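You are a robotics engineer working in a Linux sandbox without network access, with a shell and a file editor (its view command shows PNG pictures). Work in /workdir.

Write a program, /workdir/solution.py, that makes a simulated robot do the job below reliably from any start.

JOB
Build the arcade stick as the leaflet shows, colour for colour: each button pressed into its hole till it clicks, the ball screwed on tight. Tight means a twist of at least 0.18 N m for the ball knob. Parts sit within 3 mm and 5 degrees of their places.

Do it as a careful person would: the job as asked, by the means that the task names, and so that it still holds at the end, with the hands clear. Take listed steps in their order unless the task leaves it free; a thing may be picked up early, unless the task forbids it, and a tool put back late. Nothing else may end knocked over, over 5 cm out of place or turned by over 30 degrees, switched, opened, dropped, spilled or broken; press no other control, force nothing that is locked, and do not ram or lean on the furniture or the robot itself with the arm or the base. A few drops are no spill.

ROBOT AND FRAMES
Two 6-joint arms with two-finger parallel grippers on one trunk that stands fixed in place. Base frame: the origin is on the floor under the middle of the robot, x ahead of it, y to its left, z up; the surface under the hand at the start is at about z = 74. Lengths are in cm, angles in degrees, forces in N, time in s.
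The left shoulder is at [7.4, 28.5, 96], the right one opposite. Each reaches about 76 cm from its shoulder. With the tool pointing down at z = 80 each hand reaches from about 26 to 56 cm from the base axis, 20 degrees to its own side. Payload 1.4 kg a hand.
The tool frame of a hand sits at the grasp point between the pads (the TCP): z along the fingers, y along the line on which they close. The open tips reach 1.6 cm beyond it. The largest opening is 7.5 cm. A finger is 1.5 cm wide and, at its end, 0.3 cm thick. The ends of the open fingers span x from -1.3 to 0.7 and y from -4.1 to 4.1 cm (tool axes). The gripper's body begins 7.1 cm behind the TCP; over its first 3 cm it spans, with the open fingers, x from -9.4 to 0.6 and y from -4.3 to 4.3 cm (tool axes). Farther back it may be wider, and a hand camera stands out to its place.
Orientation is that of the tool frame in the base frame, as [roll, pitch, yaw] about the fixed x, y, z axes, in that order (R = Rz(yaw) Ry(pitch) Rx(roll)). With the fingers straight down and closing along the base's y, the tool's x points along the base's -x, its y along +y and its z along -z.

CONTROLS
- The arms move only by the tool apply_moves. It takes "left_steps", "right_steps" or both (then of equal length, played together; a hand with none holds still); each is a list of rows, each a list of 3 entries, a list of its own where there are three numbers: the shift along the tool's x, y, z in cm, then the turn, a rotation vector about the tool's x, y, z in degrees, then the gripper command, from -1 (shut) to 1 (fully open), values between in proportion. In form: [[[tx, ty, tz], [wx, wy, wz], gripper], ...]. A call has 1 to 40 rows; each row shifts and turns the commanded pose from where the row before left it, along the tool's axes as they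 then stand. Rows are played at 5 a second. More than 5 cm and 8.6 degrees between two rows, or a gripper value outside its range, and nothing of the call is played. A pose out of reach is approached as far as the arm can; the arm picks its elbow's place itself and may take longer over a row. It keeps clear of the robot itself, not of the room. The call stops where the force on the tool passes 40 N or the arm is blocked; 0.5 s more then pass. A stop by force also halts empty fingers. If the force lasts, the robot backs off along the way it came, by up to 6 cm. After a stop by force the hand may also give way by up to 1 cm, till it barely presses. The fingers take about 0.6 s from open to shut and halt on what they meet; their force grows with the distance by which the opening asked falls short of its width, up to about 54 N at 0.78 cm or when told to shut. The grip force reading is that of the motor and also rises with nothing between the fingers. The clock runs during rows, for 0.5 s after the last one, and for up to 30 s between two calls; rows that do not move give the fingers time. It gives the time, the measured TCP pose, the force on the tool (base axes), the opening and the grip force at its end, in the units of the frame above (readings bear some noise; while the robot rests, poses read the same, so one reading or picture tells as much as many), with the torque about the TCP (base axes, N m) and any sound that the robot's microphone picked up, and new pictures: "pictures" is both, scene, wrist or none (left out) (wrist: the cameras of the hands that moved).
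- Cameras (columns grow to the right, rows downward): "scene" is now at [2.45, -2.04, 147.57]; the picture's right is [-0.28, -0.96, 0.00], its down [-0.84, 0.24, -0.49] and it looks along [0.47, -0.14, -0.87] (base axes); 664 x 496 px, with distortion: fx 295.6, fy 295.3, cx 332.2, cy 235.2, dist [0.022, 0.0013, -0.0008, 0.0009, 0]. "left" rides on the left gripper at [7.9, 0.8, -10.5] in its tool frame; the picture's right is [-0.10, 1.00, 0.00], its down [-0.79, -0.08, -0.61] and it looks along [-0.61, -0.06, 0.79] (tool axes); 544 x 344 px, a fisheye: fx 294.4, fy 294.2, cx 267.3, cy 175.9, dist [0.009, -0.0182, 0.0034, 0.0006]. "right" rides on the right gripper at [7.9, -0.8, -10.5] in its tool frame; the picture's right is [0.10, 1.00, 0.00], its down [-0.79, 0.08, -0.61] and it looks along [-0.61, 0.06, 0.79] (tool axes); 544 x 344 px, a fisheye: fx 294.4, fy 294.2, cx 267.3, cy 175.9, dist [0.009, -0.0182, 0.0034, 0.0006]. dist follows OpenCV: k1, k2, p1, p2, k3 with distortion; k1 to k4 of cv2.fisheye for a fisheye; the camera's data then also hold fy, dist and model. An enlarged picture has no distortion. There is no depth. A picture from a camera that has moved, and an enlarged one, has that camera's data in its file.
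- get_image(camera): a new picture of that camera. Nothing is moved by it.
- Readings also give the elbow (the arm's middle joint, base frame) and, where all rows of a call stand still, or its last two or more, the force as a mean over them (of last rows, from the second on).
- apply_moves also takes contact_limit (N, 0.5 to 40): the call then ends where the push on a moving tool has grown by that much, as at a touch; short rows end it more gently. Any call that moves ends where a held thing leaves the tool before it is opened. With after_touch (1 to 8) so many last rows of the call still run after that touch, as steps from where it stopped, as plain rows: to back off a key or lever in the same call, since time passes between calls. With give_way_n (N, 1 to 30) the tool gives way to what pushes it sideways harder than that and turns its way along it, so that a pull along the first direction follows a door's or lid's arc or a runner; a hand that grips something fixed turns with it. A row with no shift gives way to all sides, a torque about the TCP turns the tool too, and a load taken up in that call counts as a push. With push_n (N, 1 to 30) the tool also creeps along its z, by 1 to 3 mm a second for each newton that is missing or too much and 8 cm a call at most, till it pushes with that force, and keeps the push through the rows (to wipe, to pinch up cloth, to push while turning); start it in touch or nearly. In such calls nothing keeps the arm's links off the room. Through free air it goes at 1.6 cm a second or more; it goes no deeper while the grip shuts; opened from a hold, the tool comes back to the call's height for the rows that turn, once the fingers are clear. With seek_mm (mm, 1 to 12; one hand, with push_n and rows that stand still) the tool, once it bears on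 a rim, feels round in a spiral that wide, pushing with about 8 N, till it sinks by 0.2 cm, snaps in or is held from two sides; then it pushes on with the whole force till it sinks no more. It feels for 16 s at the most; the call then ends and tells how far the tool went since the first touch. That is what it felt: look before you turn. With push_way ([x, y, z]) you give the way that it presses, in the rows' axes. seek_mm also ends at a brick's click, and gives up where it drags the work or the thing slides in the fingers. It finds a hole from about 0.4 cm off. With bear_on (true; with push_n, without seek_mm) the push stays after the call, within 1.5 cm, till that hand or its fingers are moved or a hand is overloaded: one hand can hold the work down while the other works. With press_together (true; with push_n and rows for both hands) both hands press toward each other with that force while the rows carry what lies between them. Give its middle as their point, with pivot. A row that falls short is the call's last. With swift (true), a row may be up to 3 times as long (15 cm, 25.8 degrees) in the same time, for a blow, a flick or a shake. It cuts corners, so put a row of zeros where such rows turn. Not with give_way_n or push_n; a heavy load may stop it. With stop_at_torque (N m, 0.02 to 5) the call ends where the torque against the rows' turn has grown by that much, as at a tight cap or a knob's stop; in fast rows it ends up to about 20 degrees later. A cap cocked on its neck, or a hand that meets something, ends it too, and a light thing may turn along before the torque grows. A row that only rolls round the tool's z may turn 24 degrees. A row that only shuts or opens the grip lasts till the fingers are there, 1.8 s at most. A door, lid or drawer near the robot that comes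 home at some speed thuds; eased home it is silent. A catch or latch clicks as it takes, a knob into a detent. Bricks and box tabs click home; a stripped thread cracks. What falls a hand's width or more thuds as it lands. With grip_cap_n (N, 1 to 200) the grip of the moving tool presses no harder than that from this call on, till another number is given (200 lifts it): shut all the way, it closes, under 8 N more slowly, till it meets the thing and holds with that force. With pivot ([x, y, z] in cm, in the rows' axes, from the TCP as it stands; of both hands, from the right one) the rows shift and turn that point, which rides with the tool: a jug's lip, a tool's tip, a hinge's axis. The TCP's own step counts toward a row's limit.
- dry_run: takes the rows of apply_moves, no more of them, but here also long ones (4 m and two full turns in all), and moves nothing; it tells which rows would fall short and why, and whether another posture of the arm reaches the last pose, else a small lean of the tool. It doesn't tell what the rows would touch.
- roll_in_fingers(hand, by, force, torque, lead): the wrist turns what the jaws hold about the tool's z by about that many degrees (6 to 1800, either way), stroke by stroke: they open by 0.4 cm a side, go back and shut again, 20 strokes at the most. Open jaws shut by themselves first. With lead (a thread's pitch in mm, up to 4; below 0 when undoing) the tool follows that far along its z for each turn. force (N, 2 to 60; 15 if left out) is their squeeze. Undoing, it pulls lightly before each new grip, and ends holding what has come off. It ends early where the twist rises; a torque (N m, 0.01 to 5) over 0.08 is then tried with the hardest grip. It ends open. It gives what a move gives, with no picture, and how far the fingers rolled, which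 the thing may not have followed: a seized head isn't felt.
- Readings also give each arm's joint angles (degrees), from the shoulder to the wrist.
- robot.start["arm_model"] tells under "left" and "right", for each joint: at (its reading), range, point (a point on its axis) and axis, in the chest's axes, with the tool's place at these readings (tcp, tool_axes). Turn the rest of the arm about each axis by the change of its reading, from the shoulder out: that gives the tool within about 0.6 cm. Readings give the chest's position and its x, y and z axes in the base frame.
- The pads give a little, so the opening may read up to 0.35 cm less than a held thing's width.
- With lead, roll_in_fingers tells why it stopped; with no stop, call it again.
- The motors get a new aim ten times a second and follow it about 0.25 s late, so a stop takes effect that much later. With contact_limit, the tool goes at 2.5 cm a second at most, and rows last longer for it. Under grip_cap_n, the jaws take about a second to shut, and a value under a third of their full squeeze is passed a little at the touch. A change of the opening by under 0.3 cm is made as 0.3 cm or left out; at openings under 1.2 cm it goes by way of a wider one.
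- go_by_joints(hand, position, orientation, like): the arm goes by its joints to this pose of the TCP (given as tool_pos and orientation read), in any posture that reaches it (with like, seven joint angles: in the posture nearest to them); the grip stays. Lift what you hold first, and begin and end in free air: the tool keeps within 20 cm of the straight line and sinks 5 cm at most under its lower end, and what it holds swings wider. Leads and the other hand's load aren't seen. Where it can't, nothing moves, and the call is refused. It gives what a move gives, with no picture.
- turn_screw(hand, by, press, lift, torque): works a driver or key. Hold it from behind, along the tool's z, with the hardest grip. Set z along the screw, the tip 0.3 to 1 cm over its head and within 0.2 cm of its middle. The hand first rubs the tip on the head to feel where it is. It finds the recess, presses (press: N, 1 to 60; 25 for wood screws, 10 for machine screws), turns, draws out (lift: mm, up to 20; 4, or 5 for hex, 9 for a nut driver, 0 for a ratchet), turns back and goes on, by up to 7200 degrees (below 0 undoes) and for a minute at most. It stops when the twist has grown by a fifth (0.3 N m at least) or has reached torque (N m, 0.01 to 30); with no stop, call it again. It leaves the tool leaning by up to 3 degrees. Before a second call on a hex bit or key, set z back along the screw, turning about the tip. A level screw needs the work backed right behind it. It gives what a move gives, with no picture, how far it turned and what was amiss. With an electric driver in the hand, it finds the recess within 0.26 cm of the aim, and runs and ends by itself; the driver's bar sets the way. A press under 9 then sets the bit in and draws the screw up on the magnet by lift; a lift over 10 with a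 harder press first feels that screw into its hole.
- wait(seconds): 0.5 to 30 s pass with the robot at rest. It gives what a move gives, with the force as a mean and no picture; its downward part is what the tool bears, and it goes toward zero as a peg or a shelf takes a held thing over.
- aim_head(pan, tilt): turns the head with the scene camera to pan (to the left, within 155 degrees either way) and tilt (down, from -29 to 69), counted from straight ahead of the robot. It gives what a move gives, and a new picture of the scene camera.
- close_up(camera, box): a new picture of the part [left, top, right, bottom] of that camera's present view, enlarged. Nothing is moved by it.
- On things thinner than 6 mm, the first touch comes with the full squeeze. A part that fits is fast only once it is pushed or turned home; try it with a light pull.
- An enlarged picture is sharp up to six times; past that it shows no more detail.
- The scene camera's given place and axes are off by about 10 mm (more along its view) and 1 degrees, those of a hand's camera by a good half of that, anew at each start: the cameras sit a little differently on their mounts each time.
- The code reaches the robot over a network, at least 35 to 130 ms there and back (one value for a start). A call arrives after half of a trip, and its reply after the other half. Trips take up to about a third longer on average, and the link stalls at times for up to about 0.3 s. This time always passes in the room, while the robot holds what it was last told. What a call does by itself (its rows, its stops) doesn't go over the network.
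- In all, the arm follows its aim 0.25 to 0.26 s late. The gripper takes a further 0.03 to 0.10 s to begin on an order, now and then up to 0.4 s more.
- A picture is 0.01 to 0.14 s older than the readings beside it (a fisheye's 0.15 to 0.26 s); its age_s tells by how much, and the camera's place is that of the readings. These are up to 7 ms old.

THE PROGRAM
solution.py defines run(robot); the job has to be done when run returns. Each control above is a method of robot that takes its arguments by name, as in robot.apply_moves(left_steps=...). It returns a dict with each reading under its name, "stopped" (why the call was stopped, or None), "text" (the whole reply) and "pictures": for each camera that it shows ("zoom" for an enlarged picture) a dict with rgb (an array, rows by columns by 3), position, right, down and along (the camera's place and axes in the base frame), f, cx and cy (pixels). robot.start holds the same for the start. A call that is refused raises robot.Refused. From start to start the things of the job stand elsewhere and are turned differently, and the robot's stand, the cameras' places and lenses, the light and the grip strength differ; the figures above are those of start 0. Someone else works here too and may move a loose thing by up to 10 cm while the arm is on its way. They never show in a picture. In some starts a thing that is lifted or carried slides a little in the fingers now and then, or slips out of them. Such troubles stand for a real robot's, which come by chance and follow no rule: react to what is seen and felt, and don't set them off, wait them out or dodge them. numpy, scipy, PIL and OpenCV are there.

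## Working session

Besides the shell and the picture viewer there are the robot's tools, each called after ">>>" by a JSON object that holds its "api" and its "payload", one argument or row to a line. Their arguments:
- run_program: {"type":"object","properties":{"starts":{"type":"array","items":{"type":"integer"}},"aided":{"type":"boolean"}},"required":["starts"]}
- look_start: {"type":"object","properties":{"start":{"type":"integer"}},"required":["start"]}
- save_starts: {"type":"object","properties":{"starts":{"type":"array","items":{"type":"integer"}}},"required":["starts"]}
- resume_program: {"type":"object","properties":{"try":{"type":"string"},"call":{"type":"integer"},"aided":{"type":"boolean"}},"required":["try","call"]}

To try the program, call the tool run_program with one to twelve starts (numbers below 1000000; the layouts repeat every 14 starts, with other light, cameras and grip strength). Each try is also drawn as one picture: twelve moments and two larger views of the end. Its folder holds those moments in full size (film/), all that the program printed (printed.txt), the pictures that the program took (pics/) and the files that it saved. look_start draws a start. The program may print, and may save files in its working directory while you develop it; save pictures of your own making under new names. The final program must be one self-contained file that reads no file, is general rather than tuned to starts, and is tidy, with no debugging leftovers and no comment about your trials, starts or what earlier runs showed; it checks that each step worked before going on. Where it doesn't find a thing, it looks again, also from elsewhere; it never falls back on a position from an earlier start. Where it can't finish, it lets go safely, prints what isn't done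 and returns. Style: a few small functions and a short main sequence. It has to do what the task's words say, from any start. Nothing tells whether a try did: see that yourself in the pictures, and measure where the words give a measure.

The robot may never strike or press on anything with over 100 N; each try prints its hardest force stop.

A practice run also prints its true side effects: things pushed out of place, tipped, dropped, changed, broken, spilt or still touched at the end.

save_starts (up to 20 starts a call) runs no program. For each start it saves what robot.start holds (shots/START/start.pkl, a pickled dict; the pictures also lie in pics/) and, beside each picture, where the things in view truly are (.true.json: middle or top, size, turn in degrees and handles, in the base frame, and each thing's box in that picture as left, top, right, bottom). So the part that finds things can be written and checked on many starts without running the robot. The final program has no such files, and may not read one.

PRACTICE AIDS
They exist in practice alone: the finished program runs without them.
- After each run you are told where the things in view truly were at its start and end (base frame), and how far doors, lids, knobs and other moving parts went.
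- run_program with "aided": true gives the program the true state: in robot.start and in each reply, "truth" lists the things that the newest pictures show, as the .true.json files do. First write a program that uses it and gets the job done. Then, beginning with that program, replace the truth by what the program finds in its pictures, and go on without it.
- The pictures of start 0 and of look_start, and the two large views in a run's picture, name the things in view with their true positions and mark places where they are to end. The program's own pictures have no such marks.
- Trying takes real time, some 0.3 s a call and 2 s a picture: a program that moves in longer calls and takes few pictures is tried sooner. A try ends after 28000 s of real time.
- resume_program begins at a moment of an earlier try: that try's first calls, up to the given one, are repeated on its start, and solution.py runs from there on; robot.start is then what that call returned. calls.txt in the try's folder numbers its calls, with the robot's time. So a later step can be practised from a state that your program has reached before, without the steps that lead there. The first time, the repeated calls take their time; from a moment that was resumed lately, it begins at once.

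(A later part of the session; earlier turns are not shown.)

```bash
cd /workdir; ls; ls dev; wc -l dev/m*.py dev/core.py; cat dev/mk.sh
```

```text
__pycache__
dev
dev_bak1
dev_bak2
dev_bak3
dev_bak4
dev_bak5
pics
runs
shots
solution.py
start0
W.pkl
ba.py
body.py
cal.pkl
core.py
dbg.py
dry.py
e10.py
e11.py
e12.py
e13.py
e14.py
e15.py
e16.py
e17.py
e18.py
e19.py
e20.py
e8.py
e9.py
ed.py
el.py
el2.py
ex.py
exp1.py
f1.py
f1p.py
f1q.py
f2.py
fitcal.py
fitcal2.py
fitprof.py
fitprof2.py
fitprof3.py
fitprof4.py
fp.py
fp2.py
fric.py
full.py
ik.py
kin.py
kv.py
lay.py
ld.py
lib0.py
lib1.py
m1_geom.py
m2_view.py
m3_arm.py
m4_shape.py
m5_scene.py
m6_plan.py
m7_hand.py
m8_job.py
mk.sh
mont.py
old_m3_arm.txt
old_m7.txt
ov.py
ov2.py
plot.py
prof.py
reg.py
reg2.py
reg3.py
sc1.py
sc2.py
st1.py
t1.py
t2.py
t3.py
t5.py
t6.py
tips.py
tips2.py
tips3.py
tips4.py
tp.py
tp2.py
trk.py
vis0.py
    83 dev/m1_geom.py
   188 dev/m2_view.py
   223 dev/m3_arm.py
   201 dev/m4_shape.py
   147 dev/m5_scene.py
   103 dev/m6_plan.py
   244 dev/m7_hand.py
   133 dev/m8_job.py
    13 dev/mont.py
  1322 dev/core.py
  2657 total
#!/bin/bash
cd /workdir/dev; cat $(ls m[0-9]_*.py) > core.py
[ -n "$1" ] && cat core.py dbg.py "$@" > ../solution.py
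true
```

```bash
cd /workdir/dev; cat m1_geom.py m2_view.py m3_arm.py
```

```text
"""Builds the arcade stick that the leaflet shows.

All places are in the case's frame: the origin is the middle of its top panel,
x points to its back, y to its left, z up. Lengths are in cm, angles in degrees.
"""
import functools
import itertools

import cv2
import numpy as np
from scipy.optimize import least_squares
from scipy.spatial.transform import Rotation

UP = np.array([0.0, 0.0, 1.0])


class Trouble(Exception):
    """A step did not work out."""


# ---------------------------------------------------------------- geometry

def pose(p=(0, 0, 0), R=np.eye(3)):
    T = np.zeros(np.broadcast_shapes(np.shape(p)[:-1], np.shape(R)[:-2]) + (4, 4))
    T[..., :3, :3], T[..., :3, 3], T[..., 3, 3] = R, p, 1
    return T


def inv(T):
    return pose(-T[:3, :3].T @ T[:3, 3], T[:3, :3].T)


def apply(T, points):
    """The points, moved by a pose or by each of a list of poses."""
    return np.asarray(points, float) @ T[..., :3, :3].swapaxes(-1, -2) + (T[:3, 3] if T.ndim == 2 else T[:, None, :3, 3])


def turn(vector):
    return Rotation.from_rotvec(np.reshape(vector, (-1, 3)), degrees=True).as_matrix().reshape(np.shape(vector) + (3,))


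def to_pose(x):
    """The pose for a shift and a rotation vector."""
    return pose(x[:3], turn(x[3:]))


def to_vector(T):
    return np.r_[T[:3, 3], Rotation.from_matrix(T[:3, :3]).as_rotvec(degrees=True)]


def shifted(T, shift):
    return pose(shift) @ T


def unit(v):
    v = np.asarray(v, float)
    return v / (np.linalg.norm(v, axis=-1, keepdims=True) + 1e-12)


def level(heading):
    """The level unit vector with this heading."""
    return np.array([np.cos(np.radians(heading)), np.sin(np.radians(heading)), 0.0])


def heading_of(v):
    return np.degrees(np.arctan2(v[1], v[0]))


def angle(a, b):
    return np.degrees(np.arccos(np.clip(unit(a) @ unit(b), -1, 1)))


def tool_pose(point, heading, lean, depth=0.0):
    """Fingers closing level and leaning toward the heading, the point `depth` beyond the TCP."""
    R = turn(UP * heading) @ turn([0, -lean, 0]) @ np.diag([-1.0, 1.0, -1.0])
    return pose(point - depth * R[:, 2], R)


def soft(r):
    """Residuals reshaped so that far-off ones count for little."""
    return np.sign(r) * np.sqrt(np.log1p(r * r))


# ---------------------------------------------------------------- pictures

def camera_pose(picture):
    axes = np.array([picture[k] for k in ("right", "down", "along")]).T
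    return pose(picture["position"], Rotation.from_matrix(axes).as_matrix())


class View:
    """An enlarged picture. `T` is the camera's place in the case's frame."""

    def __init__(self, picture):
        self.rgb = picture["rgb"].astype(np.float32)
        self.f, self.centre = picture["f"], np.array([picture["cx"], picture["cy"]])
        self.size = np.array(self.rgb.shape[1::-1])
        self.T = camera_pose(picture)
        self.jaws = None  # the tool's pose and opening, if it holds something

    def flatten(self, local):
        return local[..., :2] / np.maximum(local[..., 2:], 0.5) * self.f + self.centre

    def pixel(self, points, T=None):
        return self.flatten(apply(inv(self.T if T is None else T), points))

    def rays(self, uv):
        uv = np.asarray(uv, float)
        return np.concatenate([(uv - self.centre) / self.f, np.ones(uv.shape[:-1] + (1,))], -1)

    def on_plane(self, uv, z):
        d = self.rays(uv) @ self.T[:3, :3].T
        return self.T[:3, 3] + d * (z - self.T[2, 3]) / np.minimum(d[..., 2:], -1e-6)

    def inside(self, uv, margin=2):
        return ((uv > margin) & (uv < self.size - 1 - margin)).all(-1)

    def shows(self, points):
        """Which of these points lie neither in the case nor against a finger."""
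        shown = (points[:, 2] > -0.15) | (abs(points[:, :2]) > CASE_HALF).any(1)
        if self.jaws:
            x, y, z = apply(inv(self.jaws[0]), points).T
            shown &= (abs(y) < self.jaws[1] / 2 - 0.1) | (x > 0.9) | (z > 1.9)
        return shown


def sample(image, uv):
    """The image's values at these pixels."""
    flat = uv.reshape(-1, 2).astype(np.float32)
    grid = np.resize(flat, (len(flat) // 1000 + 1, 1000, 2))
    values = cv2.remap(image, grid, None, cv2.INTER_LINEAR, borderMode=cv2.BORDER_REPLICATE)
    return values.reshape((-1,) + image.shape[2:])[:len(flat)].reshape(uv.shape[:-1] + image.shape[2:])


def blur(image, sigma):
    return cv2.GaussianBlur(image, (0, 0), sigma)


def enlarge(robot, camera, lens, local, half_angle):
    """A close-up about a point given in the camera's axes."""
    height, width = lens["rgb"].shape[:2]
    spread = np.arctan2(np.hypot(*local[:2]), local[2])
    radius = spread if lens["model"] == "fisheye" else np.tan(spread)
    middle = unit(local[:2]) * radius * lens["f"] + [lens["cx"], lens["cy"]]
    half = np.radians(half_angle) * lens["f"] * np.array([1, 1 if lens["model"] == "fisheye" else 0.75])
    half = np.minimum(half, [width / 2, height / 2])
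    middle = np.clip(middle, half, [width, height] - half)
    box = [int(v) for v in np.r_[middle - half, middle + half]]
    return View(robot.close_up(camera=camera, box=box)["pictures"]["zoom"])


# ---------------------------------------------------------------- the case

HOLES = np.array([(1.6, 0.8, 0), (2.8, -2.85, 0), (2.8, -6.5, 0), (2.0, -10.15, 0),
                  (-2.3, 1.4, 0), (-1.1, -2.25, 0), (-1.1, -5.9, 0), (-1.9, -9.55, 0)])
STICK = np.array([0.0, 7.8, 0.0])
CASE_HALF = np.array([9.0, 13.5])
STRIPES = ((-5.42, (255, 150, 90)), (-5.96, (255, 235, 90)), (-6.5, (100, 215, 205)))
HOLE_RING, STICK_RING = 1.75, 3.17
TABLE_Z, BOARD_Z = -6.0, -5.1


def panel_colours(points, filled=0):
    """What the top panel looks like at these points, and which of them lie on it, off the filled holes."""
    x, y = points[..., 0], points[..., 1]
    colours = np.empty(x.shape + (3,), np.float32)
    colours[:] = (85, 90, 120)
    for middle, colour in STRIPES:
        colours[abs(x - middle) < 0.18] = colour
    colours[abs(y) > 12.3] = (130, 95, 75)
    holes = np.array([np.hypot(x - a, y - b) for a, b, _ in HOLES])
    hole, stick = holes.min(0), np.hypot(x - STICK[0], y - STICK[1])
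    colours[hole < 1.5], colours[stick < 1.1] = 10, 60
    colours[(abs(hole - HOLE_RING) < 0.06) | (abs(stick - STICK_RING) < 0.06)] = 235
    return colours, (abs(x) < CASE_HALF[0]) & (abs(y) < CASE_HALF[1]) & (holes[:filled] > 2.4).all(0)


def panel_marks():
    """Points on the white rings (kind 0) and the yellow stripe (kind 1), with their normals."""
    marks = []
    for middle, radius, count in [(h, HOLE_RING, 48) for h in HOLES] + [(STICK, STICK_RING, 80)]:
        for a in np.arange(count) * 360 / count:
            marks.append((middle + radius * level(a), level(a), 0))
    marks += [((STRIPES[1][0], y, 0), level(0), 1) for y in np.arange(-12, 12, 0.2)]
    return tuple(np.array(column) for column in zip(*marks))


MARKS = panel_marks()


def swing_to_panel(view, span, filled=0):
    """Turns the view's camera, by up to `span`, to where the panel's colours match best."""
    grid = np.stack(np.meshgrid(np.arange(0, view.size[0], 2.0), np.arange(0, view.size[1], 2.0)), -1)
    colours, mask = panel_colours(view.on_plane(grid, 0), filled)
    sigma = view.f * np.radians(0.6)
    cover = blur(mask.astype(np.float32), sigma / 2)
    colours = blur(colours * mask[..., None], sigma / 2) / np.maximum(cover, 1e-3)[..., None]
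    chosen = np.random.default_rng(0).permutation(np.flatnonzero(cover > 0.8))[:1000]
    if len(chosen) < 50:
        return
    rays, colours = view.rays(grid).reshape(-1, 3)[chosen], colours.reshape(-1, 3)[chosen]
    steps = np.arange(-span, span + 0.1, 0.75)
    turns = turn(list(itertools.product(steps, steps, (-5, -2.5, 0, 2.5, 5) if span > 6 else (0,))))
    uv = view.flatten(rays @ turns.transpose(0, 2, 1))
    seen = view.inside(uv).astype(np.float32)[..., None]
    count = seen.sum(1, keepdims=True) + 1
    a, b = ((c - (c * seen).sum(1, keepdims=True) / count) * seen
            for c in (sample(blur(view.rgb, sigma), uv), colours))
    match = (a * b).sum((1, 2)) / np.sqrt((a * a).sum((1, 2)) * (b * b).sum((1, 2)) + 1)
    view.T = view.T @ pose(R=turns[np.argmax(match * np.sqrt(count.ravel()))].T)


def mark_maps(view):
    """How white and how yellow each pixel is."""
    red, green, blue = np.moveaxis(view.rgb, 2, 0)
    return blur(np.dstack([view.rgb.min(2), np.minimum(red, green) - blue]), 0.8)


def slide_to_panel(view, span):
    """Shifts the view's camera, by up to `span`, to where most marks lie on bright lines."""
    maps = mark_maps(view)
    lines = np.dstack([cv2.morphologyEx(maps[..., k], cv2.MORPH_TOPHAT, np.ones((size, size)))
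                       for k, size in enumerate((7, 25))])
    lines = blur(np.clip(lines - 8, 0, 25), 1.5)
    points, _, kinds = (column[::3] for column in MARKS)
    shifts = np.array(list(itertools.product(np.arange(-span, span + 0.01, 0.12), repeat=3)))
    uv = view.pixel(points - shifts[:, None])
    score = (sample(lines, uv)[:, np.arange(len(kinds)), kinds] * view.inside(uv)).sum(1)
    view.T = shifted(view.T, shifts[score.argmax()])


def find_marks(view, maps, T, reach):
    """Looks across each mark, `reach` pixels either way, for its bright line."""
    points, normals, kinds = MARKS
    each = np.arange(len(points))
    uv = view.pixel(points, T)
    across = unit((view.pixel(points + 0.02 * np.cross(normals, UP), T) - uv)[:, ::-1] * [1, -1])
    scale = abs(((view.pixel(points + 0.02 * normals, T) - uv) * across).sum(1)) / 0.02
    side = (np.maximum(scale * np.where(kinds, 0.27, 0.13), 2.0)[:, None] * across)[:, None]
    steps = np.linspace(-1, 1, 29)
    line = uv[:, None] + reach * steps[:, None] * across[:, None]
    middle, left, right = (sample(maps, line + s)[each, :, kinds] for s in (0, -side, side))
    ridge = middle - np.maximum(left, right)
    best = (ridge * (1 - 0.4 * steps ** 2)).argmax(1)
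    found = line[each, best]
    profile = sample(maps, found[:, None] + 1.15 * steps[:, None] * side)[each, :, kinds]
    floor = 0.65 * profile[:, [0, -1]].max(1) + 0.35 * profile.max(1)
    weight = np.maximum(profile - floor[:, None], 0) + 1e-6
    found = found + 1.15 * (weight @ steps / weight.sum(1))[:, None] * side[:, 0]
    good = (ridge[each, best] > 12) & (best % 28 > 0) & view.inside(uv, 4) & (apply(inv(T), points)[:, 2] > 1.5)
    return points[good], found[good], across[good]


def fit_panel(view, doubt=(1.0, 3.0), reaches=(14, 9, 5, 3, 2.5)):
    """Moves the view's camera till the panel's marks fit; tells how many of them do."""
    maps, x = mark_maps(view), np.zeros(6)
    for reach in reaches:
        points, found, across = find_marks(view, maps, view.T @ to_pose(x), reach)
        if len(points) < 20:
            return 0

        def misses(x):
            return ((view.pixel(points, view.T @ to_pose(x)) - found) * across).sum(1)

        x = least_squares(lambda x: np.r_[soft(misses(x) / (0.08 * reach + 0.1)), x / np.repeat(doubt, 3)],
                          x, max_nfev=12).x
    fitting = int((abs(misses(x)) < 0.7).sum())
    view.T = view.T @ to_pose(x)
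    return fitting


# ---------------------------------------------------------------- arms

JOINT_AXES = np.array([(0, 0, 1), (0, 1, 0), (0, 1, 0), (0, 1, 0), (1, 0, 0), (0, 0, -1.0)])
JOINT_POINTS = np.array([(0, 0, 0), (2, 0, 0), (2, 0, 26.4), (26.5, 0, 32.4), (26.5, 0, 25), (26.5, 0, 25.0)])
JOINT_ZERO = np.array([0, 0, 90, 90, 0, 0.0])
JOINT_LOW = np.array([-123, -63, 33, -86, -83, -116.0])
JOINT_HIGH = np.array([123, 115, 171, 86, 83, 116.0])
FLANGE = pose((22.1, 0, 8.37), np.diag([-1.0, 1.0, -1.0]))
UPPER_ARM, FOREARM, ELBOW_BEND = 26.4, np.hypot(24.5, 6), np.arctan2(6, 24.5)
BACKLASH = np.array([0.15, 0, 0, 0, 0.09, 0.04])
FRICTION = np.array([0.23, 0.3, 0.25, 0.18, 0.24, 0.16])  # by how much an aim leads before its joint moves
STIFFNESS = np.array([80, 80, 80, 10, 10, 10.0])
MODEL_DOUBT = np.r_[1, 1, 1, 5, 3, 4, [2.5] * 3, [0.7] * 3, [0.4] * 3, [0.5] * 3]
TRUNK_FRONT, TRUNK_TOP, SHOULDER_ROOM = 18.5, 87.0, 9.5  # in the base frame, with a margin
OPEN = 7.5


def forward(q):
    """The tool's pose, from the shoulder, for these joint angles."""
    R = turn(JOINT_AXES * (q - JOINT_ZERO)[..., None])
    joints = pose(JOINT_POINTS - (R @ JOINT_POINTS[..., None])[..., 0], R)
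    return functools.reduce(np.matmul, np.moveaxis(joints, -3, 0)) @ FLANGE


def backward(T, least_elbow=20.0):
    """The joint angles for poses of the tool; the arm is stretched where they lie too far."""
    def dot(a, b):
        return (a * b).sum(-1)

    x, y, z, p = np.moveaxis(T[..., :3, :], -1, 0)
    wrist = p - 4.4 * x - 16.63 * z
    out = unit(wrist * [1, 1, 0])
    normal = np.cross(UP, out)
    down = unit(z - dot(z, normal)[..., None] * normal)
    r, h = dot(wrist - 7.4 * down, out) - 2, (wrist - 7.4 * down) @ UP
    cosine = (r * r + h * h - UPPER_ARM ** 2 - FOREARM ** 2) / (2 * UPPER_ARM * FOREARM)
    bend = np.arccos(np.clip(cosine, -1, np.cos(np.radians(least_elbow) - ELBOW_BEND)))
    shoulder = np.arctan2(r, h) - np.arctan2(FOREARM * np.sin(bend), UPPER_ARM + FOREARM * np.cos(bend))
    elbow = bend + ELBOW_BEND
    pitch = np.pi - shoulder - elbow - np.arctan2(dot(down, out), down @ -UP)
    unrolled = np.cross(normal, down)
    return np.degrees(np.stack([np.arctan2(out[..., 1], out[..., 0]), shoulder, elbow, pitch,
                                np.arcsin(np.clip(dot(z, normal), -1, 1)),
                                np.arctan2(dot(unrolled, -y), dot(unrolled, x))], -1))


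def wind_up(q, force, torque=(0, 0, 0)):
    """By how much the joints' aims must lead them to exert this force and torque at the TCP."""
    T = forward(q)
    motions = [to_vector(inv(T) @ forward(q + 0.1 * step)) for step in np.eye(6)] / np.radians(0.1)
    load = np.r_[np.array(force) @ T[:3, :3] / 100, np.radians(np.array(torque) @ T[:3, :3])]
    return np.degrees(motions @ load / STIFFNESS)


def subdivided(path, pace):
    """A path of joint angles in steps that are short enough for a row."""
    dense = [path[0]]
    for q in path[1:]:
        step = to_vector(inv(forward(dense[-1])) @ forward(q))
        count = max(np.linalg.norm(step[:3]), np.linalg.norm(step[3:]) / 1.7, abs(q - dense[-1]).max() / 2.4) / pace
        dense += list(np.linspace(dense[-1], q, int(count) + 2)[1:])
    return dense


def leeway(q):
    """How far the joints are from their limits."""
    return np.minimum(q - JOINT_LOW, JOINT_HIGH - q).min(-1)


def hand_points(width):
    """Points on the hand, in the tool's frame: its camera, its body and its fingers."""
    points = [(x, y, z) for x, z in ((7.1, -11.1), (8.7, -9.9), (9.9, -11.4), (8.4, -12.7)) for y in (-1.8, 0, 1.8)]
    points += [(x, y, -7.1) for x in (-9.4, -6, -2.7, 0.6) for y in (-4.3, -1.5, 1.5, 4.3)]
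    for z, far, thick in ((1.6, -0.6, 0.3), (0.5, -1.3, 0.45), (-1.2, -2.4, 0.7), (-3, -4, 1.5), (-5, -6, 2.2)):
        points += [(x, side * (width / 2 + y), z) for x in (far, 0, 0.6) for y in (0, thick) for side in (-1, 1)]
    return np.array(points)


class Arm:
    """One arm, with a model of how its true pose differs from its readings."""

    def __init__(self, robot, side):
        self.robot, self.side = robot, side
        self.shoulder = pose((6, 30 if side == "left" else -30, 96))
        self.lens = robot.start["pictures"][side]
        self.q, self.sounds = np.zeros(6), ""
        self.read(robot.start)
        self.sent, self.aim = self.q, forward(self.q)  # the command, as joint angles and as the rows add up
        self.grip, self.swaying, self.aim_known = 1.0, False, True
        self.hold = None  # the pose of what it holds, in the tool's frame
        self.stated_mount = inv(self.shoulder @ self.reading) @ camera_pose(self.lens)
        self.mount = self.stated_mount
        self.base, self.errors, self.sightings = np.eye(4), np.zeros(18), []
        self.offset = np.eye(4)  # what the latest picture showed to be amiss in the model

    def read(self, reply):
        self.reply = reply
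        R = Rotation.from_euler("xyz", reply[self.side + "_orientation"], degrees=True).as_matrix()
        self.reading = inv(self.shoulder) @ pose(reply[self.side + "_tool_pos"], R)
        motors = backward(self.reading)
        self.q = np.clip(self.q, motors - BACKLASH, motors + BACKLASH)
        self.width, self.borne = reply[self.side + "_gripper_width"], reply[self.side + "_force"][2]
        self.twist = reply[self.side + "_wrist_torque"][2]
        self.sounds += str(reply.get("heard", ""))

    def camera_at(self, q, errors):
        """Errors: joint offsets, the shoulder's place, the camera's place on the hand."""
        return self.base @ to_pose(errors[6:12]) @ forward(q + errors[:6]) @ self.stated_mount @ to_pose(errors[12:])

    @property
    def camera(self):
        return self.offset @ self.camera_at(self.q, self.errors)

    @property
    def tool(self):
        return self.tool_at(self.q)

    def tool_at(self, q):
        return self.offset @ self.camera_at(q, self.errors) @ inv(self.mount)

    def joints(self, T):
        """The joint readings that put the fingers at these poses."""
        before = inv(self.offset @ self.base @ to_pose(self.errors[6:12]))
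        after = self.mount @ inv(self.stated_mount @ to_pose(self.errors[12:]))
        return backward(before @ T @ after, JOINT_LOW[2] + self.errors[2]) - self.errors[:6]

    def learn(self, view):
        """Takes in where a view truly was and refits the model."""
        self.sightings.append((self.q, view.T))

        def misses(x):
            gaps = [to_vector(inv(T) @ self.camera_at(q, x * MODEL_DOUBT)) for q, T in self.sightings]
            return np.r_[np.ravel(np.array(gaps) / np.repeat([0.08, 0.15], 3)), x]

        self.errors = least_squares(misses, self.errors / MODEL_DOUBT, max_nfev=15).x * MODEL_DOUBT

    def look(self, point, half_angle):
        self.rest()
        view = enlarge(self.robot, self.side, self.lens, apply(inv(self.camera), point), half_angle)
        view.T = self.camera
        return view

    def row(self, q):
        """The row that takes the aim to these joint angles, in the hundredths that the robot counts in."""
        step = to_vector(inv(self.aim) @ forward(q)).round(2) * (abs(q - self.sent).max() > 1e-6)
        self.sent, self.aim, self.q = q, self.aim @ to_pose(step), np.clip(self.q, q - 1.0, q + 1.0)
        return [step[:3].tolist(), step[3:].tolist(), self.grip]

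    def play(self, path, pace=3.0, **options):
        """Sends the joints' aims through these angles."""
        path = subdivided([self.sent, *path], pace)[1:]
        for first in range(0, len(path), 40):
            rows = [self.row(q) for q in path[first:first + 40]]
            self.read(self.robot.apply_moves(**{self.side + "_steps": rows}, **options))
            self.swaying = True
            if self.reply["stopped"] or "out of reach" in self.reply["text"]:
                why = self.reply["stopped"] or "out of reach"
                self.read(self.robot.wait(seconds=1))
                self.sent, self.aim, self.aim_known = self.q, forward(self.q), False
                raise Trouble(f"the {self.side} arm was stopped ({why})")

    def move(self, *poses):
        """Moves the fingers through these poses in straight lines."""
        start, path = self.tool, []
        for T in poses:
            shift, spin = T[:3, 3] - start[:3, 3], to_vector(inv(start) @ T)[3:]
            count = int(max(np.linalg.norm(shift) / 2.5, np.linalg.norm(spin) / 4.5)) + 1
            path += [shifted(start, shift * k) @ pose(R=turn(spin * k)) for k in np.arange(1, count + 1) / count]
            start = T
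        self.play(np.clip(self.joints(np.array(path)), JOINT_LOW, JOINT_HIGH))

    def raised(self, T):
        """The pose, lifted as far as the hand and its load need to pass over everything."""
        points = apply(T, hand_points(5.0))
        from_case = np.linalg.norm(np.maximum(abs(points[:, :2]) - CASE_HALF, 0), axis=1)
        x, _, z = apply(self.shoulder @ forward(self.joints(T)), hand_points(5.0)).T
        lifts = np.r_[0, np.clip(10 - from_case, 1, 7.5) - points[:, 2], TRUNK_TOP + 2 - z - 3 * np.maximum(x - TRUNK_FRONT - 1, 0)]
        return shifted(T, UP * lifts.max())

    def travel(self, T):
        """Moves the fingers up, across and down to a pose."""
        first, last = self.joints(np.array([self.raised(self.tool), self.raised(T)]))
        across = np.linspace(first, last, int(abs(last - first).max() / 5) + 2)
        self.move(*[self.raised(self.tool_at(q)) for q in across], T)

    def nudged(self, q, shift):
        """The joint angles that shift the fingers from where these angles put them."""
        return backward(shifted(forward(q), shift @ self.base[:3, :3]))

    def settle(self, T, tolerance):
        """Corrects, in free air, what the joints' friction has left of the way to a pose."""
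        for _ in range(14):
            error = T[:3, 3] - self.tool[:3, 3]
            if (abs(error) < tolerance).all():
                break
            self.play([self.nudged(self.sent, np.clip(0.8 * error, -0.3, 0.3))])

    def rest(self):
        """Lets the arm come to rest if it has moved since it last did."""
        if self.swaying:
            self.play([self.sent] * 2)
        self.swaying = False

    @property
    def parking(self):
        """Joint angles that keep the arm out of the head's view."""
        return backward(tool_pose(np.array([19.0, 14 if self.side == "left" else -14, 4]), 0, 0))

    def park(self):
        self.offset = np.eye(4)
        if abs(self.sent - self.parking).max() > 1:
            self.travel(self.tool_at(self.parking))
        if not self.aim_known:
            T = self.shoulder @ forward(self.parking)
            orientation = Rotation.from_matrix(T[:3, :3]).as_euler("xyz", degrees=True)
            self.read(self.robot.go_by_joints(hand=self.side, position=T[:3, 3].tolist(), orientation=orientation.tolist()))
            self.sent, self.aim, self.aim_known = self.parking, forward(self.parking), True

    def set_grip(self, width, **options):
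        self.grip = float(np.clip(2 * width / OPEN - 1, -1, 1))
        self.play([self.sent], **options)
```

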